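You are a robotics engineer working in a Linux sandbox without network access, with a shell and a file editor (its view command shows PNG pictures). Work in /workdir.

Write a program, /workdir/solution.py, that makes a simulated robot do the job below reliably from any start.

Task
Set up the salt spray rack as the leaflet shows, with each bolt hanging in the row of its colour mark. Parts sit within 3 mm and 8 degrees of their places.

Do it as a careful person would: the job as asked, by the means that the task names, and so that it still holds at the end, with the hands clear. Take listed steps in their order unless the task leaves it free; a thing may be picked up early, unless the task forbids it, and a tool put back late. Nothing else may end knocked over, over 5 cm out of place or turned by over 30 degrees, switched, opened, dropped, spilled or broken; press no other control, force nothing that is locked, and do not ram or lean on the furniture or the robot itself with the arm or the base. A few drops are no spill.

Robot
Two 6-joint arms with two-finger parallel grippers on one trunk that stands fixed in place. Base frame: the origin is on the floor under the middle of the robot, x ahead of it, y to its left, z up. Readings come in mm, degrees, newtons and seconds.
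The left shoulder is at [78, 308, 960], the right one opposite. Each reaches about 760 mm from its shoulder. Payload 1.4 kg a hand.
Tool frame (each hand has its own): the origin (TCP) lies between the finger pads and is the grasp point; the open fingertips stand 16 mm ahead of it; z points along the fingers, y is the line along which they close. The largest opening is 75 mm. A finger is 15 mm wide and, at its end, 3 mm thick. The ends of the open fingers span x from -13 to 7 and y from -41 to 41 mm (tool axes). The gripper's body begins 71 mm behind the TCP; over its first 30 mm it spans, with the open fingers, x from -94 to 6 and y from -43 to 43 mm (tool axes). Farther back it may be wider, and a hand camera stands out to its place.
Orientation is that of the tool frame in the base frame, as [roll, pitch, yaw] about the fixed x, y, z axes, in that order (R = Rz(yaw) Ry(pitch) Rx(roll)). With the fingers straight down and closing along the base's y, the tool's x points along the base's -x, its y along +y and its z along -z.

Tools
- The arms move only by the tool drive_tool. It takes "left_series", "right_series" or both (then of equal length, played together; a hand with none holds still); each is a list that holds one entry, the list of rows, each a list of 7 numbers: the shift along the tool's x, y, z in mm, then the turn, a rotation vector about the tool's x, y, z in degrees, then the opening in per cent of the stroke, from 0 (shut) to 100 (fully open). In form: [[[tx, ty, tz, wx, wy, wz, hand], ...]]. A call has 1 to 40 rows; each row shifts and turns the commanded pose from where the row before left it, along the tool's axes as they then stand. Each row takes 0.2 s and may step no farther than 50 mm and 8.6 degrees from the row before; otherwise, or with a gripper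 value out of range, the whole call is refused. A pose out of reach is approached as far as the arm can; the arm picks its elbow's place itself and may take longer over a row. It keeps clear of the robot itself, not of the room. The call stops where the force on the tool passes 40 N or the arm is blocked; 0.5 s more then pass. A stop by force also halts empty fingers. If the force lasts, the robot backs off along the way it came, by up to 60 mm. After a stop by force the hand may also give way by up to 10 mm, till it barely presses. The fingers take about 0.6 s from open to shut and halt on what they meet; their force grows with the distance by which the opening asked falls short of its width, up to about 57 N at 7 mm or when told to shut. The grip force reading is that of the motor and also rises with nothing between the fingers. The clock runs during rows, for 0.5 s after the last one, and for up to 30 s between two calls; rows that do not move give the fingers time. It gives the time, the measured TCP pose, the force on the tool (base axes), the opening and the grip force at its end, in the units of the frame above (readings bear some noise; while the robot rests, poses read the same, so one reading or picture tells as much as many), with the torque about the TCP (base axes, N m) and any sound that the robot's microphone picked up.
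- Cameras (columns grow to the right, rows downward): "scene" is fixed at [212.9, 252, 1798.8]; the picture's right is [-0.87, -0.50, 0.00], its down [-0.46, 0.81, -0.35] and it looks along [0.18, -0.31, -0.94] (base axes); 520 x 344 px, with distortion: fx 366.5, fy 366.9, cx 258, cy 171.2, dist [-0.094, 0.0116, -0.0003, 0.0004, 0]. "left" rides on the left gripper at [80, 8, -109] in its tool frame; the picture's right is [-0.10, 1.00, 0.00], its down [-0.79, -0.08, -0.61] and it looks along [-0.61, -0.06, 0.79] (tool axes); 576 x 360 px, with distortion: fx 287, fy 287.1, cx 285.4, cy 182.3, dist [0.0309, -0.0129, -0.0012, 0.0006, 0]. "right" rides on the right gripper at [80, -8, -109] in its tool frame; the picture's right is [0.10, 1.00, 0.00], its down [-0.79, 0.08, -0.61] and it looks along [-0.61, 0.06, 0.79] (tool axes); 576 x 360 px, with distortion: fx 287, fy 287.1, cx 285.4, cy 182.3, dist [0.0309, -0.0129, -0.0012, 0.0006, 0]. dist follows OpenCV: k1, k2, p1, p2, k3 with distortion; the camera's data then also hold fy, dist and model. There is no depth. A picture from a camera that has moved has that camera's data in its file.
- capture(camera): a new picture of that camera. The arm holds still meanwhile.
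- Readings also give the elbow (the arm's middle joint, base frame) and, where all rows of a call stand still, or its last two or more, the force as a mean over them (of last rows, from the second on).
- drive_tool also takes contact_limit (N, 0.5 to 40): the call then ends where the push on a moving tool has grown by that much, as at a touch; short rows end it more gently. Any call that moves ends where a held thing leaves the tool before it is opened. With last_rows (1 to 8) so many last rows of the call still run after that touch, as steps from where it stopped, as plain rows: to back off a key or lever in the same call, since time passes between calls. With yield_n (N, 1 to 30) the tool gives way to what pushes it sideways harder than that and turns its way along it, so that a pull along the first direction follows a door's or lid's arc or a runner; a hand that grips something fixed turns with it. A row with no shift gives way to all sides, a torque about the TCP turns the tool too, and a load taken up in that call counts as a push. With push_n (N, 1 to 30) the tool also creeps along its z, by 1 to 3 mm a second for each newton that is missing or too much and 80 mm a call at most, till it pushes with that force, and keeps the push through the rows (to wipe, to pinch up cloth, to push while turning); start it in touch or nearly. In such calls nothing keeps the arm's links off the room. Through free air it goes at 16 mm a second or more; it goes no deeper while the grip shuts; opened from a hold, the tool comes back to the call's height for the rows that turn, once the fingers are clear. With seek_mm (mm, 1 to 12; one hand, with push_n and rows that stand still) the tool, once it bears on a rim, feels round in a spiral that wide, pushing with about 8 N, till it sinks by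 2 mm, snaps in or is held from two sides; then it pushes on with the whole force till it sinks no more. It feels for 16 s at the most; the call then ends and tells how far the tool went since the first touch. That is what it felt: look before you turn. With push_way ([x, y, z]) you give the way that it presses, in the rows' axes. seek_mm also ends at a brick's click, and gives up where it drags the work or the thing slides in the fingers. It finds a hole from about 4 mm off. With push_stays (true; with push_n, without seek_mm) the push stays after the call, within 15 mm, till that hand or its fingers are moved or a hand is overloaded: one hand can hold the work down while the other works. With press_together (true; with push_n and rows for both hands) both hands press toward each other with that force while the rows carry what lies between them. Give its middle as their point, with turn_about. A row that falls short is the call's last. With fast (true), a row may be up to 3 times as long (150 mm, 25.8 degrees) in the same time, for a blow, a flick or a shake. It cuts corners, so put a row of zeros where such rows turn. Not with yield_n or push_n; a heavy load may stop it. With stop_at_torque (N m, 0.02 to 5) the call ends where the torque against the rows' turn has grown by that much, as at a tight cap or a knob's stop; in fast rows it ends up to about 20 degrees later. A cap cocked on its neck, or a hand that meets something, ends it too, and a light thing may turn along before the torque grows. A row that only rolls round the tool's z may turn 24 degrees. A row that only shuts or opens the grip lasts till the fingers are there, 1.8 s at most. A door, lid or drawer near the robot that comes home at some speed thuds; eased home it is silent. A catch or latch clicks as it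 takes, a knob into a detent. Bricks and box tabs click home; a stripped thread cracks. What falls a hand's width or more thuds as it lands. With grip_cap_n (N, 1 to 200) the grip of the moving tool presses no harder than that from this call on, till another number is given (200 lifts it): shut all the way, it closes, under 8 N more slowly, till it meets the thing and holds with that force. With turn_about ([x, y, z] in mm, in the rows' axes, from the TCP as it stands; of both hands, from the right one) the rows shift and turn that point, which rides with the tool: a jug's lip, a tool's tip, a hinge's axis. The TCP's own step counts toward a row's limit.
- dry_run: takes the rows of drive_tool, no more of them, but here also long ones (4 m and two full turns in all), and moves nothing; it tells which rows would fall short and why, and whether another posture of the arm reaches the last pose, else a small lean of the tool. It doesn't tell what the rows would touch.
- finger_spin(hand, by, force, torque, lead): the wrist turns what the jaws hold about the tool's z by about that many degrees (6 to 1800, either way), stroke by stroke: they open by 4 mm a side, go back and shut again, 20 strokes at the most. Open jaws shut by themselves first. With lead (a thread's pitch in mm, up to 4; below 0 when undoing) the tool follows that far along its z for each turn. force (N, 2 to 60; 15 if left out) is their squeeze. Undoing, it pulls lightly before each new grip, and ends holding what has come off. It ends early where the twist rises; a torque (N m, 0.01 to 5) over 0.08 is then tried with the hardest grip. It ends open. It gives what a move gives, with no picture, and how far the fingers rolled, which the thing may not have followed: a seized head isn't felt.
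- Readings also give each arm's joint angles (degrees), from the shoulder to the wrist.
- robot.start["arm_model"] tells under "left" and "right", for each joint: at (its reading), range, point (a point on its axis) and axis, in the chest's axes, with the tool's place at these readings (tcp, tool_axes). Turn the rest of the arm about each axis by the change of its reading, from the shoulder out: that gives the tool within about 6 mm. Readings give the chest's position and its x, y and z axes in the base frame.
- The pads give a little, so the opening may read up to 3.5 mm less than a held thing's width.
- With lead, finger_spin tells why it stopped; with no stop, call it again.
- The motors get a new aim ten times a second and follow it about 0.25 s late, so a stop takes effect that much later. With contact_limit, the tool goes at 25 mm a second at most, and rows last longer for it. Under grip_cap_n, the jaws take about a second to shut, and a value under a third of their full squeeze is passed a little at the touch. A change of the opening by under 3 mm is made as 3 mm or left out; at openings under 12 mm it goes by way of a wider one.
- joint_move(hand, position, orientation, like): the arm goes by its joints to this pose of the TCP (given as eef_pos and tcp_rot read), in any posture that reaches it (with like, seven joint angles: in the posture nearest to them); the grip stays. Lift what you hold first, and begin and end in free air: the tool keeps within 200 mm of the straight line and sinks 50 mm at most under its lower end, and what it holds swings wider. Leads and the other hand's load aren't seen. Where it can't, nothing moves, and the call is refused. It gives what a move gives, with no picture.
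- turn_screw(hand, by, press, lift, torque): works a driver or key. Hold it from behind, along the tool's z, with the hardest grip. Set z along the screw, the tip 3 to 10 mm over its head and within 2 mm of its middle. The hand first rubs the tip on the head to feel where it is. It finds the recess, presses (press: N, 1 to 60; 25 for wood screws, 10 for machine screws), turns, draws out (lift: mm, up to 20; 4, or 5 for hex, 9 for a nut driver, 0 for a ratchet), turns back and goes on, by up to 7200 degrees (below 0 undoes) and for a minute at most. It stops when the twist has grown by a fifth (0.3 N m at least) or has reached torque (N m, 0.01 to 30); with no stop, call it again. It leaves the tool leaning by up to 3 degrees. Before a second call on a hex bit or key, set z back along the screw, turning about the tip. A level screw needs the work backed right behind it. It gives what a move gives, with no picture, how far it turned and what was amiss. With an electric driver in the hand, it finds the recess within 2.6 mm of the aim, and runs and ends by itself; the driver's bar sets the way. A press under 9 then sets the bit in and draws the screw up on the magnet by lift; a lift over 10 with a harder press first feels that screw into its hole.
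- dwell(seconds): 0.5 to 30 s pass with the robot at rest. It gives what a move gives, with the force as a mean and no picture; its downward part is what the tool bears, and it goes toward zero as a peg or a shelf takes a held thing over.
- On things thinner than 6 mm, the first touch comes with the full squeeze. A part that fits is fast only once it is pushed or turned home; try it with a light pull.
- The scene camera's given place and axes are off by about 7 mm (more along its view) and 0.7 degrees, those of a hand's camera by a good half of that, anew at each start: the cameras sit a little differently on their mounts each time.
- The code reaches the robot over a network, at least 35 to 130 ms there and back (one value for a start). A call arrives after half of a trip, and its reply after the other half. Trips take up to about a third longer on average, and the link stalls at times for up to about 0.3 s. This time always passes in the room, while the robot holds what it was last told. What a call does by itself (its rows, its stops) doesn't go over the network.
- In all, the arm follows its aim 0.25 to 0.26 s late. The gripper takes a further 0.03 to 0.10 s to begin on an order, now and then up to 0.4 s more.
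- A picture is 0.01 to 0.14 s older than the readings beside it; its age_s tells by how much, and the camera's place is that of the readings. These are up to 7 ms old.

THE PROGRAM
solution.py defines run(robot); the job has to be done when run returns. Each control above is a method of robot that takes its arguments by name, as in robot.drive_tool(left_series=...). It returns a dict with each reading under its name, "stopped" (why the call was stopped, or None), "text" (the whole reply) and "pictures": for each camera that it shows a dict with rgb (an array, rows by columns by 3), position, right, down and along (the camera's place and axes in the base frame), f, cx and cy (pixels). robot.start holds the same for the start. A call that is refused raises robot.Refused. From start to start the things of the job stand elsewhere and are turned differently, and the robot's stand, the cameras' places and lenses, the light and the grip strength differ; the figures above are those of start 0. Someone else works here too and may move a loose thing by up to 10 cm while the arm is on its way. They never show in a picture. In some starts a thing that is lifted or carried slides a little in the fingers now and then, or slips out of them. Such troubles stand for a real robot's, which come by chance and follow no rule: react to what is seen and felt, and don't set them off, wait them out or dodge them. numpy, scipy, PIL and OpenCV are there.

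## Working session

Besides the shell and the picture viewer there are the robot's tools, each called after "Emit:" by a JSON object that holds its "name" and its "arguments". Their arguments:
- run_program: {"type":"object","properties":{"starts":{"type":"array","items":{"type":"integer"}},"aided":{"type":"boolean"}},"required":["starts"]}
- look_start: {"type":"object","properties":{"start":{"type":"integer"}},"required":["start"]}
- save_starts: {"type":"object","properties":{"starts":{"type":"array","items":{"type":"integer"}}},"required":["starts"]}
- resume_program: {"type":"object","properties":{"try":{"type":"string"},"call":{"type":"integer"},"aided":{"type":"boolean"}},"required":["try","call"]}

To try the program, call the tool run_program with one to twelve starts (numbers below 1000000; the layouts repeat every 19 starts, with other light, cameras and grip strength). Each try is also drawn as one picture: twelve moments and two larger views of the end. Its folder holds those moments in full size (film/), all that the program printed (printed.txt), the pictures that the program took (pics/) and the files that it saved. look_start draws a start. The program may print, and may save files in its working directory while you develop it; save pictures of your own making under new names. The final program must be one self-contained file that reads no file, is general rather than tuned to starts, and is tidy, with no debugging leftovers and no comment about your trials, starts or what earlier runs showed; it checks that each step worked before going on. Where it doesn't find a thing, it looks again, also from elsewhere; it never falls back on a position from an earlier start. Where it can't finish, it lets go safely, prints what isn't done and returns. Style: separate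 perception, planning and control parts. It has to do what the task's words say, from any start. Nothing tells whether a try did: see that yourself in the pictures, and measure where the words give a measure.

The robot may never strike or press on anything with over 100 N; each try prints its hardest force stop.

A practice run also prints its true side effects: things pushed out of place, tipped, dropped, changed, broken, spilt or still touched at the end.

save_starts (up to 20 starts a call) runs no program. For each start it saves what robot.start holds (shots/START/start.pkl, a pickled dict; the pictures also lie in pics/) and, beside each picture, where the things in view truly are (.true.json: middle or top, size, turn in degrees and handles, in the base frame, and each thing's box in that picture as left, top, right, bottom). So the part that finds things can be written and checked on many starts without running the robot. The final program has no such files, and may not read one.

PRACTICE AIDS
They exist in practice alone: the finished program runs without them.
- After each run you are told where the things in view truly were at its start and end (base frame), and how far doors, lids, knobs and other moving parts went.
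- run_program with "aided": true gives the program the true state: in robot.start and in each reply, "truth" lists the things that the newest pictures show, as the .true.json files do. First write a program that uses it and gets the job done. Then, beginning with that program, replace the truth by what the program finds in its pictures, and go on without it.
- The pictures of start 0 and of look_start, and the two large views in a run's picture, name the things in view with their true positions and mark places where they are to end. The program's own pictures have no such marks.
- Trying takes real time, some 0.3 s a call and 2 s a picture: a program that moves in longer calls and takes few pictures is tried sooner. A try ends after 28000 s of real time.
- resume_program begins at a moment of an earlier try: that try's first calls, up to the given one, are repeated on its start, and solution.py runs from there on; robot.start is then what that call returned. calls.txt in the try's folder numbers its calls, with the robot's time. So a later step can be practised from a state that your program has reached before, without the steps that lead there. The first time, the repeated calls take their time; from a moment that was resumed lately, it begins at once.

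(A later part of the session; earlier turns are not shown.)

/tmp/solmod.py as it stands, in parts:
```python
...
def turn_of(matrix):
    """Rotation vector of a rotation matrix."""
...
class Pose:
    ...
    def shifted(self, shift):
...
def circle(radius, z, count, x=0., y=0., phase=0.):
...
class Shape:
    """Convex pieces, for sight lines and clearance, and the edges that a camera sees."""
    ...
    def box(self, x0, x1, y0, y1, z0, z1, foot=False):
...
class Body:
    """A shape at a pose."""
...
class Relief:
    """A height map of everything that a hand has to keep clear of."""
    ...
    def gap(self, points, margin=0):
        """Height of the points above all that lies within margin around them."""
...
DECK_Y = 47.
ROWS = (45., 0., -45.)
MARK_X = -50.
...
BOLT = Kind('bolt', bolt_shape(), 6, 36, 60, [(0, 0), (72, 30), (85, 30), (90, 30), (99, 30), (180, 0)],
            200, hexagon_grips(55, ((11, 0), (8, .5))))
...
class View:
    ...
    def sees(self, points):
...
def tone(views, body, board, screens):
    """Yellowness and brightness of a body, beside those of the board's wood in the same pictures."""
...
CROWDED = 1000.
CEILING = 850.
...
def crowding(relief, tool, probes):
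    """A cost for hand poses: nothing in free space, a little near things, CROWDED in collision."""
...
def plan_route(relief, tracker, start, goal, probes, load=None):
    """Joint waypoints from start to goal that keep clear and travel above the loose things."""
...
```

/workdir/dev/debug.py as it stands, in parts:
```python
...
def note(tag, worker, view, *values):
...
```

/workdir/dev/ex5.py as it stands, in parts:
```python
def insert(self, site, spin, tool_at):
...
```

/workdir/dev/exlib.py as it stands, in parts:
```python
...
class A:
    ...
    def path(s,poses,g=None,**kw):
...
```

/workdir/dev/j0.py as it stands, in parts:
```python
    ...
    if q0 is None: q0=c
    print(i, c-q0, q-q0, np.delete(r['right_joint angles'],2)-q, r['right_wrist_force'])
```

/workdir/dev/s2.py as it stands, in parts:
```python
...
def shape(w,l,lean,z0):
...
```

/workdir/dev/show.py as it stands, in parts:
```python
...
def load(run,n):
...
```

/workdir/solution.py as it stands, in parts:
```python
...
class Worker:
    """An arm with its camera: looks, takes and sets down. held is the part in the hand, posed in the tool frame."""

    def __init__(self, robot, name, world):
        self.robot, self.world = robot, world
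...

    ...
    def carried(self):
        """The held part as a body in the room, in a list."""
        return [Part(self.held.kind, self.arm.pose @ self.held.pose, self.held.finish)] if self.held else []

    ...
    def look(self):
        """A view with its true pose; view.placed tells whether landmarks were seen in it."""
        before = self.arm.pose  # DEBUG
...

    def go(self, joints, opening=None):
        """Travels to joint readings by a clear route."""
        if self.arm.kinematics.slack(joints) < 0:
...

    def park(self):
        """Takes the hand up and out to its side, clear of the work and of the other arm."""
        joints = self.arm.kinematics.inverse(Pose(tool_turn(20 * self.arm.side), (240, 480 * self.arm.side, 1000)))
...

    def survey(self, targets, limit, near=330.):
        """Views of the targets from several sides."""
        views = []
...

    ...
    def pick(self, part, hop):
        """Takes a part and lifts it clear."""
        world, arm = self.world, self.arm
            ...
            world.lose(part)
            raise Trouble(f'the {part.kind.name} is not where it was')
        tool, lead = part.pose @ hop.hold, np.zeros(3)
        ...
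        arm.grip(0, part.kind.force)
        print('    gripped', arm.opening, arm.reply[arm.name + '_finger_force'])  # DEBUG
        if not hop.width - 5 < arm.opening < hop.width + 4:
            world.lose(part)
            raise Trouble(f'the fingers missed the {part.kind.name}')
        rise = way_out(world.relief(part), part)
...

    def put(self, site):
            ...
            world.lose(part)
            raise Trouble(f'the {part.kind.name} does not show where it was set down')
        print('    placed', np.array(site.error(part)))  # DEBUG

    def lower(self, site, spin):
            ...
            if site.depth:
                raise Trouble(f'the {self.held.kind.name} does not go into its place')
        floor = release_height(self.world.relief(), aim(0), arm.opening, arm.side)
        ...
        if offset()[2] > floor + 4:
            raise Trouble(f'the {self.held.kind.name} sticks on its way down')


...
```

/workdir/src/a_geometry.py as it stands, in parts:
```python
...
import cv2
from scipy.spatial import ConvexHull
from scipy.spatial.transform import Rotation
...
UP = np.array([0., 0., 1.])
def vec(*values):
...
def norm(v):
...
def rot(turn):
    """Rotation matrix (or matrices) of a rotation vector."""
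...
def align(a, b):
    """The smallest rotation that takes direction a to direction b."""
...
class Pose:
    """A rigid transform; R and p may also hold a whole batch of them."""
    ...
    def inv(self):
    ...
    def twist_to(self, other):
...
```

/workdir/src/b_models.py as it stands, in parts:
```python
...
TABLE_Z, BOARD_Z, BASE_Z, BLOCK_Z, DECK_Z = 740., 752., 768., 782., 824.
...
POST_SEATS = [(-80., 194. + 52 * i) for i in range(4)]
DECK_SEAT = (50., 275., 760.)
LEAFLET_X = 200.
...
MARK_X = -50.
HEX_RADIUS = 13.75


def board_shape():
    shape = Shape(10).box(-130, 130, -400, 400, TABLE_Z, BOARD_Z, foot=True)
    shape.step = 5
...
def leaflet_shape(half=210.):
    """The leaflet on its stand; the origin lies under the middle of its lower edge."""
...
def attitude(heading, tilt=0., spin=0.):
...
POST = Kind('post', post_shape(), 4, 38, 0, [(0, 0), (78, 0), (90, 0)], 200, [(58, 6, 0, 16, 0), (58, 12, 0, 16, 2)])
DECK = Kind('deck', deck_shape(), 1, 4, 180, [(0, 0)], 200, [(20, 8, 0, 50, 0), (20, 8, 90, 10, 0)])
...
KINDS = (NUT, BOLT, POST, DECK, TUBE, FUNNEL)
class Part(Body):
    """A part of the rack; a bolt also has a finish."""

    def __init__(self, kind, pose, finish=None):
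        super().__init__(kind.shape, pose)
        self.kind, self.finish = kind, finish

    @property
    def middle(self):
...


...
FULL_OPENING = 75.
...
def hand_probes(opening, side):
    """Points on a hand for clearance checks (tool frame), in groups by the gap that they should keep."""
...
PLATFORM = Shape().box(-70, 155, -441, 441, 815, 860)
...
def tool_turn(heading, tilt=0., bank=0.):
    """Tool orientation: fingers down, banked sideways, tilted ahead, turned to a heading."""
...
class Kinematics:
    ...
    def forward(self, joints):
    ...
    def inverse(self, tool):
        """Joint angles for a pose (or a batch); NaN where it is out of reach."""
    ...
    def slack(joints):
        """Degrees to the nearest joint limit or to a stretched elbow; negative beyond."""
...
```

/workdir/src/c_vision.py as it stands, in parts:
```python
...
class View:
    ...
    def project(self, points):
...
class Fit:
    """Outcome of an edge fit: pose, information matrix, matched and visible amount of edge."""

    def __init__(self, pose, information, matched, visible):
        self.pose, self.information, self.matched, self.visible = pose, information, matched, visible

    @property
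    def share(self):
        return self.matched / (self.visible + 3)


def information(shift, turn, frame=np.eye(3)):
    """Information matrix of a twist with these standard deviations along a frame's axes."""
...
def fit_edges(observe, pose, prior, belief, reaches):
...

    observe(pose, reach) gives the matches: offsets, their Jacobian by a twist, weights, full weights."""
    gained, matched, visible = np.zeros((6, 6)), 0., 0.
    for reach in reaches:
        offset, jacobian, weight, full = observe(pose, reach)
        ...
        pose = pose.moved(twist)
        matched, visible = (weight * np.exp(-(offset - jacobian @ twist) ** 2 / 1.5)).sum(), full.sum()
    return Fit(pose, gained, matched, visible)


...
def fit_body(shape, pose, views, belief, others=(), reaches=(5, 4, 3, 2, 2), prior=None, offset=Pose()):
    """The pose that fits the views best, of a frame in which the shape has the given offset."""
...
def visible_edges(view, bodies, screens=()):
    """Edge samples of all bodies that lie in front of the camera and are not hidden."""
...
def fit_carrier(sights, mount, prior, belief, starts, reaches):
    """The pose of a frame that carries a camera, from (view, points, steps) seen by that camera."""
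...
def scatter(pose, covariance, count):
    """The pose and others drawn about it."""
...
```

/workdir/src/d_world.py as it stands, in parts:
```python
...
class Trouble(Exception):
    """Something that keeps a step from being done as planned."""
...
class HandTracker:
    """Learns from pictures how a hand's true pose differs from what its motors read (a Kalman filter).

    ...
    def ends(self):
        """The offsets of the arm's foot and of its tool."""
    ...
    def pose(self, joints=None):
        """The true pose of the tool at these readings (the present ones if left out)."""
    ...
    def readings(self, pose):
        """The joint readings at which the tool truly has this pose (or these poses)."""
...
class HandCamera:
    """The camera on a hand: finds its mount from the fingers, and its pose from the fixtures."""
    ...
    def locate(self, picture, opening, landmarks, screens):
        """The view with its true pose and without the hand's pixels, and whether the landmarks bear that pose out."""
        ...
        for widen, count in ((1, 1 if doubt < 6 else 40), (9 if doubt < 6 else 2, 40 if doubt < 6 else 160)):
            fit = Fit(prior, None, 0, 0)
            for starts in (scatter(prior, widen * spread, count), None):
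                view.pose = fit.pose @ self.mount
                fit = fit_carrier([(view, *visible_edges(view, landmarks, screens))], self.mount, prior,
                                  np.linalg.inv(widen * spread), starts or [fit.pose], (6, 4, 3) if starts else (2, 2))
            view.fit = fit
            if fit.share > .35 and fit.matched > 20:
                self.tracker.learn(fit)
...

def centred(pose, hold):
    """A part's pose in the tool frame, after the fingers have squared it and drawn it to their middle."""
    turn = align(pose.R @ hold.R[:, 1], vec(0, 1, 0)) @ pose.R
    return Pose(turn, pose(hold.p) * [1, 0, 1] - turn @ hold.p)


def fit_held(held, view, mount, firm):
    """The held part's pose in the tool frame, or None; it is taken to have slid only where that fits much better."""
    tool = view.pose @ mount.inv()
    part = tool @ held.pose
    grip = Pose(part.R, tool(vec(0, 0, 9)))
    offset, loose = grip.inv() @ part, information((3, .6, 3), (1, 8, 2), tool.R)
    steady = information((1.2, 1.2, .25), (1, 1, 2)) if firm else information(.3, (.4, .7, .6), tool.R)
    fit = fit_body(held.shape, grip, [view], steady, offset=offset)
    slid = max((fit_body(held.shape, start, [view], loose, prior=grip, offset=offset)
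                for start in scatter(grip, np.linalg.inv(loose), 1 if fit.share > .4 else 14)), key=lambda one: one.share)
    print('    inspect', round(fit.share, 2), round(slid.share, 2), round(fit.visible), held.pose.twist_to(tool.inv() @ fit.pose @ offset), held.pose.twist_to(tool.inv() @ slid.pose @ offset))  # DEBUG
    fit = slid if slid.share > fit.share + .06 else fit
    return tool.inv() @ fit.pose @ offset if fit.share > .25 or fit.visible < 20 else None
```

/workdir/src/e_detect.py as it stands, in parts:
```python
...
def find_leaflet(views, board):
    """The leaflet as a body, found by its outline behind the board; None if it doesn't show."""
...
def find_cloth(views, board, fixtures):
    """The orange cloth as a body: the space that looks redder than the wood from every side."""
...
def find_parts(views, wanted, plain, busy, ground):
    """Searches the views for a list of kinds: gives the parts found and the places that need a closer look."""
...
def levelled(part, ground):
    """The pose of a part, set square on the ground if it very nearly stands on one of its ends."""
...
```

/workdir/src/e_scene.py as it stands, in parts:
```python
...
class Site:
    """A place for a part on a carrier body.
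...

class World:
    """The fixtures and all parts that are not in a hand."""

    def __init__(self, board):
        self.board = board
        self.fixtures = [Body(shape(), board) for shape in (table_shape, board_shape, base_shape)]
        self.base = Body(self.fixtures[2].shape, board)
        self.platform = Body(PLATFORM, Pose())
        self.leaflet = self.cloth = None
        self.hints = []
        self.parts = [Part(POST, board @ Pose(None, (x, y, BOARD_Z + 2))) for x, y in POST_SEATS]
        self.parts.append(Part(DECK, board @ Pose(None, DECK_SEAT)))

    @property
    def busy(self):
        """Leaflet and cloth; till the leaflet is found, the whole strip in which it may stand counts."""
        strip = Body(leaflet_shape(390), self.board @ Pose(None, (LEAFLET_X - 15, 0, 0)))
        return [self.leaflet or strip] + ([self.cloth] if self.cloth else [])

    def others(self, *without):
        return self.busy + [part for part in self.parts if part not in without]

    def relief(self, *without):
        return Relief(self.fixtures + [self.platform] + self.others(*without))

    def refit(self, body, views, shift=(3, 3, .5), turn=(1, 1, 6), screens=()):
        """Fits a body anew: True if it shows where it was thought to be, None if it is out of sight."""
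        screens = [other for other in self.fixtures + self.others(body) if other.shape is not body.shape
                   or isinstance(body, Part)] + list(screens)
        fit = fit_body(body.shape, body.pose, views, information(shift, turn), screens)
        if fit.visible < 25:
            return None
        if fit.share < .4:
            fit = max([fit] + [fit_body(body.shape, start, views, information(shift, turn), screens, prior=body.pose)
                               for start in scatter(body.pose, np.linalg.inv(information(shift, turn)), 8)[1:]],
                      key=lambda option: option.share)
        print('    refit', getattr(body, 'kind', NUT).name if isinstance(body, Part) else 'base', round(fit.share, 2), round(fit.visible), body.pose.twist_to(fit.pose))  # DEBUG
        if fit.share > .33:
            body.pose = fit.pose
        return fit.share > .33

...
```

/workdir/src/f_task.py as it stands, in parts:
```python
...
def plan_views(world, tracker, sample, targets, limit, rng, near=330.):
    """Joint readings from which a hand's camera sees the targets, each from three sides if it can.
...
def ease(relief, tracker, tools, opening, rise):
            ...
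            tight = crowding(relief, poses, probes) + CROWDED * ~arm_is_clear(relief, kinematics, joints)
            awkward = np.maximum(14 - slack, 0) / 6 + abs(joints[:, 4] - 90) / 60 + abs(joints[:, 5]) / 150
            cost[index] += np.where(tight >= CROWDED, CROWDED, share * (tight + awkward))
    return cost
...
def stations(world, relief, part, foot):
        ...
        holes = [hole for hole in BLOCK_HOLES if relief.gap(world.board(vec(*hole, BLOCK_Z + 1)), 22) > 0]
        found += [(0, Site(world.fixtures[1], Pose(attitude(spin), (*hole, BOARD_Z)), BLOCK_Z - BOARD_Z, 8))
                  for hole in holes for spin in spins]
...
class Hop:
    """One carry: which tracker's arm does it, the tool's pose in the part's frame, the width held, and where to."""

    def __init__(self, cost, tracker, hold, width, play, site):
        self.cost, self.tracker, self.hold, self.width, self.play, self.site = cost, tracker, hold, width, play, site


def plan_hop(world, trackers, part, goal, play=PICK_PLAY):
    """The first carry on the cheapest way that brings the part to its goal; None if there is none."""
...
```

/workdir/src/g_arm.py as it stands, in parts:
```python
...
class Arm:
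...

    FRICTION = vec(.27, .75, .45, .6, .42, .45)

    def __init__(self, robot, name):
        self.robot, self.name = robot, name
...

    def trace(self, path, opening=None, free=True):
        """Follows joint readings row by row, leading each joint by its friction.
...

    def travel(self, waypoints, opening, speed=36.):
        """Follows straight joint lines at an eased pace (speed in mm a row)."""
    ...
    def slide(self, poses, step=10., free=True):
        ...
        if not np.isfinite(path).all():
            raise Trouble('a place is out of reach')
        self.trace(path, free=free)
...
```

```bash
cd /workdir/dev; cat > v2.py <<'E'
from show import *
for run in ('009_start1','009_start2'):
    views=[load(run,n) for n in range(1,13)]; last=load(run,13); board=last.board
    fx=[Body(f(),board) for f in (table_shape,board_shape,base_shape)]
    print(run,np.array(sorted([tone(views,p,board,fx+last.parts) for p in last.parts if p.kind is BOLT],key=lambda t:t[1])).tolist())
    print([tone(views,Body(Shape().box(MARK_X-7,MARK_X+7,DECK_Y+r-15,DECK_Y+r+15,767.9,768),board),board,fx+last.parts) for r in ROWS])
E
python v2.py; cd ..; time python dev/s3.py runs/006_start19 runs/006_start22 runs/006_start25 runs/006_start33 2>&1 | cut -c1-160
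```

```text
009_start1 [[-0.2922410034439348, -1.7446919583700695], [-0.33160221441824334, -1.6154802268900634], [0.49562325502253446, -0.4099052309829503], [0.4097756885476711, -0.3161972427598023], [-0.3174967944942986, -0.23180161405732402], [-0.3510580368587939, -0.22159196062279118]]
[array([-0.33,  0.33]), array([0.41, 0.17]), array([-0.31, -0.68])]
009_start2 [[-0.31830940740616764, -1.2962480804351069], [-0.3467410050256443, -1.1459536867374334], [0.3353525276117306, -0.3407366354076702], [-0.3239275147723766, -0.24109527251441643], [-0.3130195763774728, -0.22603790934057422], [0.2703836978644054, 0.14728036156735147]]
[array([-0.33,  0.36]), array([0.3 , 0.18]), array([-0.31, -0.58])]
runs/006_start19 10 4 28
   black sample bolt [ 0.1 -0.2 -0. ] 1 0 [-0.32 -1.46]
   yellow sample bolt [ 0.1 -0.1 -0.5] 1 0 [ 0.37 -0.09]
   zinc sample bolt [ 0.1 -0.3 -0.6] 2 0 [-0.27 -0.12]
   zinc sample bolt [-0.  -0.2 -0.6] 1 0 [-0.34  0.08]
   yellow sample bolt [-0.  -0.5  0.4] 2 0 [ 0.39 -0.14]
   black sample bolt [-0.1 -0.1  0.7] 1 0 [-0.36 -1.39]
   fog collector tube [-0.4 -0.2  0.3] 90 90 [-1.    0.04  0.  ]
[array([-0.27,  0.38]), array([0.54, 0.22]), array([-0.32, -0.63])]
runs/006_start22 10 4 31
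   black sample bolt [ 0.1 -0.2  0.1] 1 0 [-0.28 -1.95]
   zinc sample bolt [ 0.3 -0.1 -1. ] 2 0 [-0.27 -0.3 ]
   yellow sample bolt [ 0.5 -0.2 -0.2] 86 85 [ 0.57 -0.6 ]
   yellow sample bolt [ 0.1 -0.3 -0.3] 1 0 [ 0.67 -0.36]
   black sample bolt [ 0.2 -0.1  1. ] 85 85 [-0.38 -1.97]
   zinc sample bolt [-0.2 -0.1 -0.4] 1 0 [-0.3  -0.09]
   fog collector tube [ 0.2 -0.2  0.6] 0 0 [-0. -0.  1.]
[array([-0.31,  0.37]), array([0.54, 0.2 ]), array([-0.3 , -0.75])]
runs/006_start25 10 7 34
   black sample bolt [-0.4 -0.2 -0.4] 2 0 [-0.32 -1.55]
   zinc sample bolt [ 0.4  0.2 -0.6] 1 0 [-0.35 -0.17]
   black sample bolt [ 0.4  0.  -0.6] 1 0 [-0.32 -1.34]
   zinc sample bolt [ 0.6  0.6 -0.8] 1 0 [-0.34 -0.15]
   yellow sample bolt [ 0.2 -0.3 -0.6] 1 0 [ 0.39 -0.16]
   yellow sample bolt [ 0.3 -0.4 -0.5] 1 0 [ 0.43 -0.07]
   fog collector tube [-0.3 -0.9  0.6] 90 90 [-1.    0.05 -0.  ]
[array([-0.31,  0.36]), array([0.51, 0.18]), array([-0.3 , -0.73])]
runs/006_start33 10 4 31
   yellow sample bolt [ 1.   0.5 -0.1] 2 0 [ 0.58 -0.35]
   yellow sample bolt [ 0.2 -0.3  0.2] 1 0 [ 0.49 -0.27]
   black sample bolt [0.2 0.  0.5] 84 84 [-0.34 -1.93]
   black sample bolt [ 0.8 -0.8 -1.9] 85 85 [-0.38 -2.01]
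   zinc sample bolt [ 0.2 -0.1 -0.9] 2 0 [-0.33  0.03]
   zinc sample bolt [-1.   0.  -0.5] 84 83 [-0.36 -0.26]
   fog collector tube [1.5 0.4 0.8] 48 51 [0.75 0.   0.66]
[array([-0.26,  0.39]), array([0.54, 0.22]), array([-0.27, -0.64])]
real	2m14.326s
user	2m14.125s
sys	0m0.899s
```

```bash
cd /workdir; git status 2>/dev/null | head -3; ls -la src
```

```text
total 124
drwxr-xr-x  2 agent agent  4096 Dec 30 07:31 .
drwxr-xr-x 10 agent agent  4096 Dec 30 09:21 ..
-rw-r--r--  1 agent agent  9333 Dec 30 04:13 a_geometry.py
-rw-r--r--  1 agent agent 12400 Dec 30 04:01 b_models.py
-rw-r--r--  1 agent agent  9807 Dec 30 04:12 c_vision.py
-rw-r--r--  1 agent agent  8747 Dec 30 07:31 d_world.py
-rw-r--r--  1 agent agent 13427 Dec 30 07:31 e_detect.py
-rw-r--r--  1 agent agent  5361 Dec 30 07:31 e_scene.py
-rw-r--r--  1 agent agent  3564 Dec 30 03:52 f_plan.py
-rw-r--r--  1 agent agent 10169 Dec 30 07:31 f_task.py
-rw-r--r--  1 agent agent  5111 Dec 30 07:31 g_arm.py
-rw-r--r--  1 agent agent  7898 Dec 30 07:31 h_worker.py
-rw-r--r--  1 agent agent  5865 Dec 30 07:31 i_job.py
```

```bash
cd /workdir; mkdir -p old && cp -r src old/src_009 && python - <<'E'
import re
def sub(path,a,b,count=1):
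    s=open(path).read(); assert a in s,(path,a); open(path,'w').write(s.replace(a,b,count))
sub('src/a_geometry.py',"from scipy.spatial import ConvexHull","from scipy.optimize import linear_sum_assignment\nfrom scipy.spatial import ConvexHull")
sub('src/c_vision.py','''    """Outcome of an edge fit: pose, information matrix, matched and visible amount of edge."""

    def __init__(self, pose, information, matched, visible):
        self.pose, self.information, self.matched, self.visible = pose, information, matched, visible

    @property
    def share(self):
        return self.matched / (self.visible + 3)
''','''    """Outcome of an edge fit: the pose, its information matrix, and the amounts of edge in sight and matched.

    share is the matched part of what is in sight; traced is the same with faint edges counted as well."""

    def __init__(self, pose, information, visible, matched, faint):
        self.pose, self.information, self.visible, self.matched = pose, information, visible, matched
        self.share, self.traced = matched / (visible + 3), faint / (visible + 3)
''')
sub('src/c_vision.py','''    gained, matched, visible = np.zeros((6, 6)), 0., 0.
''','')
sub('src/c_vision.py','''        matched, visible = (weight * np.exp(-(offset - jacobian @ twist) ** 2 / 1.5)).sum(), full.sum()
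    return Fit(pose, gained, matched, visible)''','''    met = weight * np.exp(-(offset - jacobian @ twist) ** 2 / 1.5)
    return Fit(pose, gained, full.sum(), met.sum(), (4 * met * full / (full + 3 * weight + 1e-9)).sum())''')
sub('src/d_world.py','''            fit = Fit(prior, None, 0, 0)
            for starts in (scatter(prior, widen * spread, count), None):
                view.pose = fit.pose @ self.mount
                fit = fit_carrier([(view, *visible_edges(view, landmarks, screens))], self.mount, prior,
                                  np.linalg.inv(widen * spread), starts or [fit.pose], (6, 4, 3) if starts else (2, 2))
            view.fit = fit
''','''            starts = scatter(prior, widen * spread, count)
            for reaches in ((6, 4, 3), (2, 2)):
                view.pose = starts[0] @ self.mount
                fit = fit_carrier([(view, *visible_edges(view, landmarks, screens))], self.mount, prior,
                                  np.linalg.inv(widen * spread), starts, reaches)
                starts = [fit.pose]
            view.fit = fit  # DEBUG
''')
s=open('src/d_world.py').read()
s=s[:s.index('def centred(')]+'''def centred(pose, hold):
    """A part's pose in the tool frame, after the fingers have squared it and drawn it to their middle."""
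    turn = align(pose.R @ hold.R[:, 1], vec(0, 1, 0)) @ pose.R
    return Pose(turn, pose(hold.p) * [1, 0, 1] - turn @ hold.p)


def rolled(part, opening):
    """A held part's pose; a hexagon that leaves the fingers at this opening has rolled onto its flats."""
    if part.kind.period != 60 or opening > 24.8:
        return part.pose
    spin = np.degrees(np.arctan2(part.pose.R[1, 0], part.pose.R[1, 1]))
    return part.pose @ Pose(rot(-((spin + 30) % 60 - 30) * UP))


def fit_held(held, view, mount, belief):
    """A held part's pose in the tool frame and whether it has slid; None if the part doesn't show.

    belief is the information matrix of its pose so far. A slide is accepted only where it shows plainly."""
    tool = view.pose @ mount.inv()
    part = tool @ held.pose
    grip = Pose(part.R, tool(vec(0, 0, 9)))
    offset, loose = grip.inv() @ part, information((3, .6, 3), (1, 8, 2), tool.R)
    kept = fit_body(held.shape, grip, [view], belief, offset=offset)
    moved = max((fit_body(held.shape, start, [view], loose, prior=grip, offset=offset)
                 for start in scatter(grip, np.linalg.inv(loose), 1 if kept.traced > .55 else 14)), key=lambda fit: fit.traced)
    pixels = [view.project((fit.pose @ offset)(held.kind.skin)) for fit in (kept, moved)]
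    slid = moved.traced > kept.traced + .07 and norm(pixels[1] - pixels[0]).mean() > 1.2
    print('    inspect', 'SLID' * int(slid), round(kept.traced, 2), round(moved.traced, 2), round(kept.visible), round(norm(pixels[1] - pixels[0]).mean(), 1), held.pose.twist_to(tool.inv() @ kept.pose @ offset), held.pose.twist_to(tool.inv() @ moved.pose @ offset))  # DEBUG
    fit = moved if slid else kept
    return (tool.inv() @ fit.pose @ offset, slid) if fit.traced > .28 or fit.visible < 20 else None
'''
open('src/d_world.py','w').write(s)

s=open('src/e_detect.py').read()
s+='''

def sort_by_tone(tones, finishes, typical):
    """The finish of each tone, such that each of the listed finishes is given once at the most."""
    costs = np.array([[norm(seen - typical[finish]) ** 2 for finish in finishes] for seen in tones])
    return dict((index, finishes[choice]) for index, choice in zip(*linear_sum_assignment(costs.reshape(-1, len(finishes)))))
'''
open('src/e_detect.py','w').write(s)
sub('src/b_models.py','HEX_RADIUS = 13.75\n','''HEX_RADIUS = 13.75
FINISHES = ('zinc', 'yellow', 'black')
BOLT_TONES = {'zinc': (-.32, -.15), 'yellow': (.45, -.25), 'black': (-.32, -1.5)}
MARK_TONES = {'zinc': (-.3, .36), 'yellow': (.45, .2), 'black': (-.3, -.65)}
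''')
E
python - <<'E'
import sys; sys.path.insert(0,'/workdir/dev')
from lib import *
for spin in (10,-20,35,70):
    hold=Pose(tool_turn(spin,20)); p=Part(BOLT,hold.inv())
    r=rolled(p,23); print(spin,(r.R.T@vec(0,1,0)), np.degrees(np.arctan2(r.R[1,0],r.R[1,1])))
E
```

```text
10 [-0.  1.  0.] -1.913030023889314e-15
-20 [-0.  1. -0.] -9.284496648461936e-16
35 [-0.87  0.5   0.  ] -59.99999999999999
70 [-0.87  0.5   0.  ] -59.99999999999999
```

```bash
cd /workdir; python - <<'E'
def sub(path,a,b,count=1):
    s=open(path).read(); assert a in s,(path,a); open(path,'w').write(s.replace(a,b,count))
sub('src/b_models.py','''    """A part of the rack; a bolt also has a finish."""

    def __init__(self, kind, pose, finish=None):
        super().__init__(kind.shape, pose)
        self.kind, self.finish = kind, finish
''','''    """A part of the rack; a bolt also has a finish. studied: it was searched for and found in its old place."""

    def __init__(self, kind, pose, finish=None):
        super().__init__(kind.shape, pose)
        self.kind, self.finish, self.studied = kind, finish, False
''')
sub('src/d_world.py','''    moved = max((fit_body(held.shape, start, [view], loose, prior=grip, offset=offset)
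                 for start in scatter(grip, np.linalg.inv(loose), 1 if kept.traced > .55 else 14)), key=lambda fit: fit.traced)
''','''    starts = scatter(grip, np.linalg.inv(loose), 1 if kept.traced > .55 else 14)
    if kept.traced < .3:
        starts += [grip.moved(np.append(np.zeros(3), swing * tool.R[:, 1])) for swing in range(-96, 97, 8)]
    moved = max((fit_body(held.shape, start, [view], loose, prior=grip, offset=offset) for start in starts),
                key=lambda fit: fit.traced * (fit.visible > .5 * kept.visible))
''')
sub('src/d_world.py','''    slid = moved.traced > kept.traced + .07 and''','''    slid = moved.traced > max(kept.traced + .07, .4) and''')
sub('src/d_world.py','''    fit = moved if slid else kept
    return (tool.inv() @ fit.pose @ offset, slid) if fit.traced > .28 or fit.visible < 20 else None
''','''    if not slid and kept.traced < .3:
        return held.pose, False
    return tool.inv() @ (moved if slid else kept).pose @ offset, slid
''')
sub('src/d_world.py','''"""A held part's pose in the tool frame and whether it has slid; None if the part doesn't show.''','''"""A held part's pose in the tool frame, and whether it has slid there.''')

s=open('src/e_scene.py').read()
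s=s[:s.index('class World:')]+'''class World:
    """The fixtures and all parts that are not in a hand.

    lost: parts that did not show where they were thought to be; hints: places to search first."""

    def __init__(self, board):
        self.board = board
        self.fixtures = [Body(shape(), board) for shape in (table_shape, board_shape, base_shape)]
        self.block, self.base = (Body(body.shape, board) for body in self.fixtures[1:])
        self.platform = Body(PLATFORM, Pose())
        self.leaflet = self.cloth = None
        self.lost, self.hints = [], []
        self.parts = [Part(POST, board @ Pose(None, (x, y, BOARD_Z + 2))) for x, y in POST_SEATS]
        self.parts.append(Part(DECK, board @ Pose(None, DECK_SEAT)))

    @property
    def busy(self):
        """Leaflet and cloth; till the leaflet is found, the whole strip in which it may stand counts."""
        leaflet = self.leaflet or Body(leaflet_shape(390), self.board @ Pose(None, (LEAFLET_X - 15, 0, 0)))
        return [leaflet] + ([self.cloth] if self.cloth else [])

    def others(self, *without):
        return self.busy + [part for part in self.parts if part not in without]

    def relief(self, *without):
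        return Relief(self.fixtures + [self.platform] + self.others(*without) + self.lost)

    def refit(self, body, views, shift=(3, 3, .5), turn=(1, 1, 6), screens=(), least=.34):
        """Fits a body anew: True if it shows where it was thought to be, None if it is out of sight."""
        screens = [other for other in self.fixtures if other.shape is not body.shape] + self.others(body) + list(screens)
        belief = information(shift, turn)
        fit = fit_body(body.shape, body.pose, views, belief, screens)
        if fit.visible < 25:
            return None
        if fit.traced < .5:
            fit = max([fit] + [fit_body(body.shape, start, views, belief, screens, prior=body.pose)
                               for start in scatter(body.pose, np.linalg.inv(belief), 9)[1:]],
                      key=lambda option: option.traced)
        print('    refit', body.kind.name if isinstance(body, Part) else 'base', round(fit.traced, 2), round(fit.visible), body.pose.twist_to(fit.pose))  # DEBUG
        if fit.traced > least:
            body.pose = fit.pose
        return fit.traced > least

    def lose(self, part):
        if part in self.parts:
            self.parts.remove(part)
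        self.lost.append(part)
        self.hints.append(part.middle)

    def audit(self, views, parts):
        """Checks these parts against the views that were taken near them."""
        for part in parts:
            near = [view for view in views if norm(view.pose.p - part.middle) < 420 and view.sees(part.middle)]
            if len(near) > 1 and self.refit(part, near, (1.5, 1.5, .5), (1, 1, 3)) is False:
                self.lose(part)

    def missing(self):
        """The kinds of the parts whose place is not known."""
        known = [part.kind for part in self.parts]
        return [kind for kind in KINDS for _ in range(kind.count - known.count(kind))]

    def discover(self, views, berths=()):
        """Searches the views for the missing parts: where they were, in the berths (parts posed where
        one may be stuck), then anywhere. Gives the places that need a closer look."""
        self.leaflet = self.leaflet or find_leaflet(views, self.board)
        self.cloth = self.cloth or find_cloth(views, self.board, self.fixtures)
        for guess in (*self.lost, *berths):
            if (guess.kind in self.missing() and all(norm(guess.middle - part.middle) > 12 for part in self.parts)
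                    and self.refit(guess, views, (2, 2, 1), (2, 2, 20), least=.4)):
                guess.studied = True
                self.adopt([guess], views)
        if not self.missing():
            return []
        ground = Relief(self.fixtures + self.busy[:1] + [part for part in self.parts if part.kind is DECK])
        found, doubts = find_parts(views, self.missing(), self.fixtures + self.parts, self.busy, ground)
        for part in found:
            part.pose = levelled(part, ground)
        self.adopt(found, views)
        return doubts

    def adopt(self, found, views):
        """Takes in parts that were found; each bolt gets one of the finishes that are missing."""
        screens = self.fixtures + self.others() + found
        tones = [(part, tone(views, part, self.board, screens)) for part in found if part.kind is BOLT]
        tones = [(part, seen) for part, seen in tones if seen is not None]
        known = [part.finish for part in self.parts]
        open_ = [finish for finish in FINISHES for _ in range(2 - known.count(finish))]
        finishes = sort_by_tone([seen for _, seen in tones], open_, BOLT_TONES)
        for index, finish in finishes.items():
            tones[index][0].finish = finish
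        self.parts += [part for part in found if part.kind is not BOLT] + [tones[index][0] for index in finishes]
        self.lost = [part for part in self.lost if part not in self.parts and part.kind in self.missing()]
        for part in found: print('  found', part.kind.name, part.finish, part.middle, part.pose.axis)  # DEBUG

    def read_marks(self, views):
        """The row that is marked for each finish; None unless all three marks show."""
        marks = [Body(Shape().box(MARK_X - 7, MARK_X + 7, DECK_Y + row - 15, DECK_Y + row + 15, BASE_Z - .1, BASE_Z),
                      self.board) for row in ROWS]
        tones = [tone(views, mark, self.board, self.fixtures + self.others()) for mark in marks]
        if any(seen is None for seen in tones):
            return None
        return {finish: ROWS[index] for index, finish in sort_by_tone(tones, FINISHES, MARK_TONES).items()}
'''
open('src/e_scene.py','w').write(s)
sub('src/e_detect.py','''    costs = np.array([[norm(seen - typical[finish]) ** 2 for finish in finishes] for seen in tones])
    return dict((index, finishes[choice]) for index, choice in zip(*linear_sum_assignment(costs.reshape(-1, len(finishes)))))
''','''    costs = np.reshape([norm(seen - typical[finish]) ** 2 for seen in tones for finish in finishes], (len(tones), len(finishes)))
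    return {index: finishes[choice] for index, choice in zip(*linear_sum_assignment(costs))}
''')

p='src/f_task.py'
sub(p,'''            awkward = np.maximum(14 - slack, 0) / 6 + abs(joints[:, 4] - 90) / 60 + abs(joints[:, 5]) / 150
''','''            awkward = (np.maximum(14 - slack, 0) / 6 + np.maximum(72 - joints[:, 2], 0) / 9
                       + abs(joints[:, 4] - 90) / 60 + abs(joints[:, 5]) / 150)
''')
sub(p,"Site(world.fixtures[1], Pose(attitude(spin)","Site(world.block, Pose(attitude(spin)")
s=open(p).read()
s=s[:s.index('def plan_hop(')]+'''def plan_hop(world, trackers, part, goal, play, whim):
    """The first carry on the cheapest way that brings the part to its goal (to any free place if that is None).

    play: how much wider than the part the fingers open; whim(count): extra costs that vary the choice of grip."""
    kind, relief = part.kind, world.relief(part)

    def costs(pose, play, rise):
        found = [hold_costs(relief, tracker, kind, pose, play, rise) for tracker in trackers]
        return np.concatenate([cost for cost, _ in found]), np.concatenate([spin for _, spin in found])

    def put_costs(site):
        return costs(site.pose.shifted(site.slide * UP), RELEASE_PLAY, site.depth + 10 - site.slide)[0]

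    take, spins = costs(part.pose, play, way_out(relief, part))
    take += whim(len(take))
    sites, onward = [goal], [put_costs(goal) if goal else np.full(len(take), CROWDED)]
    if take.min() < CROWDED and (take + onward[0]).min() > 2 * HOP_COST:
        stops = [stop for tracker in trackers for stop in stations(world, relief, part, tracker.kinematics.foot)
                 if goal or norm(stop[1].pose(kind.middle) - part.middle) > 60]
        puts = np.reshape([put_costs(site) + price + HOP_COST for price, site in stops], (len(stops), len(take)))
        takes = np.reshape([costs(site.lands or site.pose, PICK_PLAY, site.depth + 15)[0] for _, site in stops], puts.shape)
        rest = (takes + (onward[0] if goal else 0)).min(1)
        rest = np.minimum(rest, ((takes[:, None] + puts).min(2) + rest).min(1, initial=np.inf))
        sites += [site for _, site in stops]
        onward += list(puts + rest[:, None])
    total = take + np.array(onward)
    site, choice = np.unravel_index(total.argmin(), total.shape)
    if total.min() >= CROWDED:
        return None
    arm, grip, pitch = np.unravel_index(choice, (len(trackers), len(kind.grips), len(PITCHES)))
    print('  hop', round(total.min(), 1), 'direct', round(total[0].min(), 1), 'arm', trackers[arm].kinematics.side, kind.grips[grip], PITCHES[pitch], 'goal' if site == 0 else (sites[site].pose.p, sites[site].pose.axis))  # DEBUG
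    hold = kind.spins[spins[choice]] @ holds_of(kind, kind.grips[grip])[0][pitch]
    return Hop(total.min(), part, trackers[arm], hold, kind.grips[grip][3], play, sites[site])


def plan_put(relief, tracker, held, opening, site):
    """The cost of setting the held part down at a site, and the turn about its axis that suits the arm best."""
    seats = site.pose @ held.kind.spins
    cost = ease(relief, tracker, seats.shifted(site.slide * UP) @ held.pose.inv(),
                min(opening + RELEASE_PLAY, FULL_OPENING), site.depth + 10 - site.slide)
    return cost.min(), held.kind.spins[cost.argmin()]


def release_height(relief, tool, opening, side):
    """How far above this pose the tool has to stay for its fingers to open freely."""
    fingers = np.vstack([np.vstack(hand_probes(width, side)[:2]) for width in (opening, opening + RELEASE_PLAY)])
    return np.clip(1 - relief.gap(tool(fingers)).min(), 0, 10)


def roomy_opening(relief, tool, least, side):
    """An opening of least or more that brings the fingers no nearer to anything, here and on their way out."""
    poses = tool.shifted(-np.outer((0, 12, 24), tool.axis))
    openings = np.minimum(least + vec(0, 4, 8), FULL_OPENING)
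    costs = [crowding(relief, poses, hand_probes(opening, side)).sum() for opening in openings]
    return max(opening for opening, cost in zip(openings, costs) if opening == openings[0] or cost <= min(costs[0], 20))
'''
s=s.replace('''    """One carry: which tracker's arm does it, the tool's pose in the part's frame, the width held, and where to."""

    def __init__(self, cost, tracker, hold, width, play, site):
        self.cost, self.tracker, self.hold, self.width, self.play, self.site = cost, tracker, hold, width, play, site
''','''    """One carry of a part: which tracker's arm does it, the tool's pose in the part's frame, the width held, and where to."""

    def __init__(self, cost, part, tracker, hold, width, play, site):
        self.cost, self.part, self.tracker, self.site = cost, part, tracker, site
        self.hold, self.width, self.play = hold, width, play
''')
open(p,'w').write(s)

p='src/g_arm.py'
sub(p,'''    FRICTION = vec(.27, .75, .45, .6, .42, .45)

''','')
s=open(p).read()
a=s.index('    def trace('); b=s.index('    def travel(')
s=s[:a]+'''    def friction(self, joints):
        """How far each joint trails its command; the shoulder trails more the farther out the hand is."""
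        reach = norm((self.kinematics.forward(joints).p - self.kinematics.foot)[:2])
        return vec(.3, .3 + reach / 600, .5, .55, .5, .4)

    def trace(self, path, opening=None, free=True):
        """Follows joint readings row by row, leading each joint by its friction.

        Where the path ends in free air, what it falls short by is allowed for in the next moves."""
        commands, at, driven = [], self.joints, np.zeros(6)
        for goal in path:
            moving = abs(goal - at) > .08
            driven, at = np.where(moving, np.sign(goal - at), driven), np.where(moving, goal, at)
            commands.append(goal + driven * self.friction(goal))
        self.lean = np.where(driven, driven, self.lean)
        self.play(commands + commands[-1:], opening)
        miss = norm(self.reading.p - self.kinematics.forward(path[-1]).p)
        log_trace(self, path, driven, free)  # DEBUG
        if free:
            self.command = self.command + (self.joints - path[-1]) * max(.5, 1 - 4 / max(miss, 1))

'''+s[b:]
open(p,'w').write(s)
E
cat > src/h_worker.py <<'E'


# ======================================================================================
# Control: one hand at work
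# ======================================================================================

class Worker:
    """An arm with its camera: looks, takes and sets down.

    held: the part in the hand, posed in the tool frame; origin: the site from which it was taken."""

    def __init__(self, robot, name, world):
        self.robot, self.world = robot, world
        self.arm = Arm(robot, name)
        self.tracker = self.arm.tracker
        self.camera = HandCamera(self.tracker)
        self.held = self.origin = None
        self.width = 0.
        self.rng = np.random.default_rng(1)

    def picture(self):
        reply = self.robot.capture(camera=self.arm.name)
        self.truth = reply.get('truth')  # DEBUG
        return reply['pictures'][self.arm.name]

    def carried(self):
        """The held part as a body in the room, in a list."""
        return [Part(self.held.kind, self.arm.pose @ self.held.pose, self.held.finish)] if self.held else []

    def calibrate(self):
        shots = []
        for opening in (FULL_OPENING, 40, 0):
            self.arm.grip(opening)
            shots.append((self.picture(), self.arm.opening))
        self.camera.calibrate(shots, self.arm.reading)

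    def look(self):
        """A view with its true pose; view.placed tells whether landmarks were seen in it."""
        before = self.arm.pose  # DEBUG
        view, view.placed = self.camera.locate(self.picture(), self.arm.opening, self.world.fixtures,
                                               self.world.others() + self.carried())
        self.world.platform.pose = self.tracker.ends()[0]
        note('look', self, view, round(view.fit.share, 2), round(view.fit.visible), before.twist_to(self.arm.pose))  # DEBUG
        return view

    def go(self, joints, opening=None):
        """Travels to joint readings by a clear route."""
        if self.arm.kinematics.slack(joints) < 0:
            raise Trouble('a place is out of reach')
        opening = self.arm.order if opening is None else opening
        probes = hand_probes(max(self.arm.opening, opening), self.arm.side)
        load = self.held.pose(self.held.kind.skin[::4]) if self.held else None
        relief = self.world.relief()
        route = plan_route(relief, self.tracker, self.arm.joints, joints, probes, load)
        if route is None and self.arm.pose.p[2] < CEILING + 30:
            self.arm.slide([self.arm.pose.shifted(40 * UP)])
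            route = plan_route(relief, self.tracker, self.arm.joints, joints, probes, load)
        if route is None:
            raise Trouble('there is no clear route')
        self.arm.travel(route, opening)

    def park(self):
        """Takes the hand up and out to its side, clear of the work and of the other arm."""
        joints = self.arm.kinematics.inverse(Pose(tool_turn(20 * self.arm.side), (240, 480 * self.arm.side, 1000)))
        if abs(self.arm.joints - joints).max() > 5:
            self.go(joints)

    def survey(self, targets, limit, near=330.):
        """Views of the targets from several sides."""
        views = []
        for joints in plan_views(self.world, self.tracker, self.camera.sample, targets, limit, self.rng, near):
            try:
                self.go(joints, 0)
            except Trouble:
                continue
            views.append(self.look())
        return [view for view in views if view.placed]

    def has_dropped(self):
        return self.arm.opening < self.width - 5.5

    def inspect(self, belief, rests_at=None):
        """Looks, and finds how the held part sits in the fingers; gives the view and whether the part has slid.

        rests_at is the height of the part's middle where something is felt to bear it."""
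        if self.has_dropped():
            raise Trouble(f'the {self.held.kind.name} has slipped out')
        view = self.look()
        self.held.pose = rolled(self.held, self.arm.opening)
        if rests_at is not None:
            part = self.carried()[0]
            self.held.pose = self.arm.pose.inv() @ part.pose.shifted(np.clip(.7 * (rests_at - part.middle[2]), -2, 2) * UP)
        self.held.pose, slid = fit_held(self.held, view, self.camera.mount, belief)
        check_held(self)  # DEBUG
        return view, slid

    def pick(self, hop):
        """Takes a part and lifts it clear."""
        world, arm, part = self.world, self.arm, hop.part
        relief, planned = world.relief(part), part.pose @ hop.hold
        self.go(self.tracker.readings(planned.shifted(-STAND_OFF * planned.axis)),
                roomy_opening(relief, planned, hop.width + hop.play, arm.side))
        if not world.refit(part, [self.look()]) and not part.studied:
            world.lose(part)
            raise Trouble(f'the {part.kind.name} is not where it was')
        if (norm(planned.twist_to(part.pose @ hop.hold).reshape(2, 3)) > (5, 10)).any():
            raise Trouble(f'the {part.kind.name} has moved')
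        self.surround(part.pose @ hop.hold)
        arm.grip(0, part.kind.force)
        print('    gripped', arm.opening, arm.reply[arm.name + '_finger_force'])  # DEBUG
        if not hop.width - 6 < arm.opening < hop.width + 4:
            arm.grip(hop.width + hop.play)
            world.lose(part)
            raise Trouble(f'the fingers missed the {part.kind.name}')
        world.parts.remove(part)
        self.held, self.width = Part(part.kind, centred(arm.pose.inv() @ part.pose, hop.hold), part.finish), arm.opening
        self.origin = Site(Body(None, Pose()), part.pose, way_out(relief, part) - 15)
        self.inspect(RESTING, part.middle[2])
        arm.reach(arm.pose.shifted((self.origin.depth + 18) * UP), 8, 6)

    def surround(self, tool):
        """Brings the open fingers round a part, coming along them to the tool's pose."""
        arm, lead = self.arm, np.zeros(3)
        arm.slide([tool.shifted(-22 * tool.axis)], 6)
        for attempt in range(6):
            arm.slide([tool.shifted(lead - 14 * tool.axis), tool.shifted(lead)], 4, free=False)
            miss = tool.p - arm.pose.p
            print('    at grip', miss @ tool.R, turn_of(tool.R.T @ arm.pose.R))  # DEBUG
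            if (abs(miss @ tool.R) < vec(2.4, 2.4, 2) + .4 * attempt).all():
                return
            lead += np.clip(.7 * miss, -4, 4)
        raise Trouble('the fingers do not get round the part')

    def put(self, site):
        """Sets the held part down at a site, lets go and draws back."""
        world, arm = self.world, self.arm
        relief = world.relief()
        self.inspect(SETTLED)
        for _ in range(3):
            cost, spin = plan_put(relief, self.tracker, self.held, arm.opening, site)
            if cost >= CROWDED:
                raise Trouble(f'the hand does not fit where the {self.held.kind.name} is to go')
            above = (site.pose @ spin).shifted((site.depth + 24) * UP) @ self.held.pose.inv()
            self.go(self.tracker.readings(above))
            arm.slide([above.shifted(-14 * UP)], 4)
            view, slid = self.inspect(STEADY)
            if not slid:
                break
        if site.carrier.shape:
            world.refit(site.carrier, [view], (.7, .7, .2), (.05, .05, .3), self.carried())
        seat = site.pose @ spin
        self.seat(self.enter(seat, site.depth) if site.depth else seat, seat, site)
        self.release(site)

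    def height_over(self, seat):
        """How far the held part still has to sink to a seat."""
        skin = self.held.kind.skin
        return ((self.arm.pose @ self.held.pose)(skin) - seat(skin))[:, 2].mean()

    def steer(self, aim, heights, step):
        """Moves the held part through these heights over a pose; it may meet something on the way."""
        self.arm.slide([aim.shifted(height * UP) @ self.held.pose.inv() for height in heights], step, free=False)

    def enter(self, seat, depth):
        """Gets the held part into its hole, or over its pin: where it meets the rim, it is lifted, aimed anew
        and lowered again, in widening circles. Gives the aim with which it went in."""
        lead = np.zeros(6)
        print('    hover', seat.twist_to(self.arm.pose @ self.held.pose))  # DEBUG
        for attempt in range(24):
            trial = np.append(circle(np.clip(.25 * (attempt - 2), 0, 2), 0, 1, phase=137 * attempt), np.zeros(3))
            aim, height = seat.moved(lead + trial), np.inf
            for press in (8, 13, 18, 23):
                self.steer(aim, [depth + 9, depth - press] if press == 8 else [depth - press], 3)
                before, height = height, self.height_over(seat)
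                print('    peck', attempt, press, seat.twist_to(self.arm.pose @ self.held.pose), 'lead', lead + trial, self.arm.reply[self.arm.name + '_wrist_force'])  # DEBUG
                if height < depth - 5:
                    return aim
                if before - height < 1.5:
                    break
            if abs(height - depth) > 1.5:
                self.inspect(RESTING, seat(self.held.kind.middle)[2] + depth)
            else:
                self.inspect(STEADY)
            error = seat.twist_to(self.arm.pose @ self.held.pose) - trial
            print('      seen', error + trial)  # DEBUG
            lead -= np.clip(error * vec(.6, .6, 0, .3, .3, .5), -3, 3)
        raise Trouble(f'the {self.held.kind.name} does not go into its place')

    def seat(self, aim, seat, site):
        """Lowers the held part till it is borne, or as far as the fingers have room."""
        floor = release_height(self.world.relief(), seat @ self.held.pose.inv(), self.arm.opening, self.arm.side)
        height = self.height_over(seat)
        for press in (1, 5, 9, 13):
            self.steer(aim, [floor - press], 5)
            before, height = height, self.height_over(seat)
            print('    down', floor, seat.twist_to(self.arm.pose @ self.held.pose), self.arm.reply[self.arm.name + '_wrist_force'])  # DEBUG
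            if height < floor + 1 or height < floor + 4 and before - height < 1:
                return
        if height > floor + 4 + site.slide:
            raise Trouble(f'the {self.held.kind.name} sticks on its way down')

    def release(self, site):
        """Lets go, draws back along the fingers and checks that the part stands at the site."""
        world, arm = self.world, self.arm
        part = Part(self.held.kind, site.lands or site.pose, self.held.finish)
        arm.grip(roomy_opening(world.relief(), arm.pose, arm.opening + RELEASE_PLAY + 2, arm.side))
        self.held = None
        world.parts.append(part)
        arm.slide([arm.pose.shifted(-STAND_OFF * arm.pose.axis)], 8)
        if not world.refit(part, [self.look()], (1.5, 1.5, 1) if site.depth else (4, 4, 1), (1.5, 1.5, 6)):
            world.lose(part)
            raise Trouble(f'the {part.kind.name} does not show where it was set down')
        print('    placed', np.array(site.error(part)))  # DEBUG

    def recover(self):
        """After trouble: sets down what the hand still holds, and draws it clear."""
        world, arm = self.world, self.arm
        tried = []
        while self.held:
            arm.play([arm.command] * 4)
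            part = self.carried()[0]
            if self.has_dropped():
                self.held = None
                world.hints.append(part.middle)
                break
            relief = world.relief()
            sites = [(cost + plan_put(relief, self.tracker, self.held, arm.opening, site)[0], site)
                     for cost, site in [(5, self.origin)] + stations(world, relief, part, arm.kinematics.foot)
                     + drop_places(world, relief, part, arm.kinematics.foot)
                     if all(norm(site.pose.p - other.pose.p) > 1 for other in tried)]
            cost, site = min(sites, key=lambda option: option[0], default=(CROWDED, None))
            if cost >= CROWDED or len(tried) > 3:
                arm.grip(arm.opening + RELEASE_PLAY)
                self.held = None
                world.hints.append(part.middle)
                break
            tried.append(site)
            try:
                arm.reach(arm.pose.shifted(max(way_out(relief, part) - relief.gap(part.middle, 30).clip(0, 15), 5) * UP), 8, 6)
                self.put(site)
            except Trouble as trouble:
                print(trouble)
        if relief_near(world, arm):
            arm.slide([arm.pose.shifted(-STAND_OFF * arm.pose.axis)])
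E
```

```text
(no output)
```

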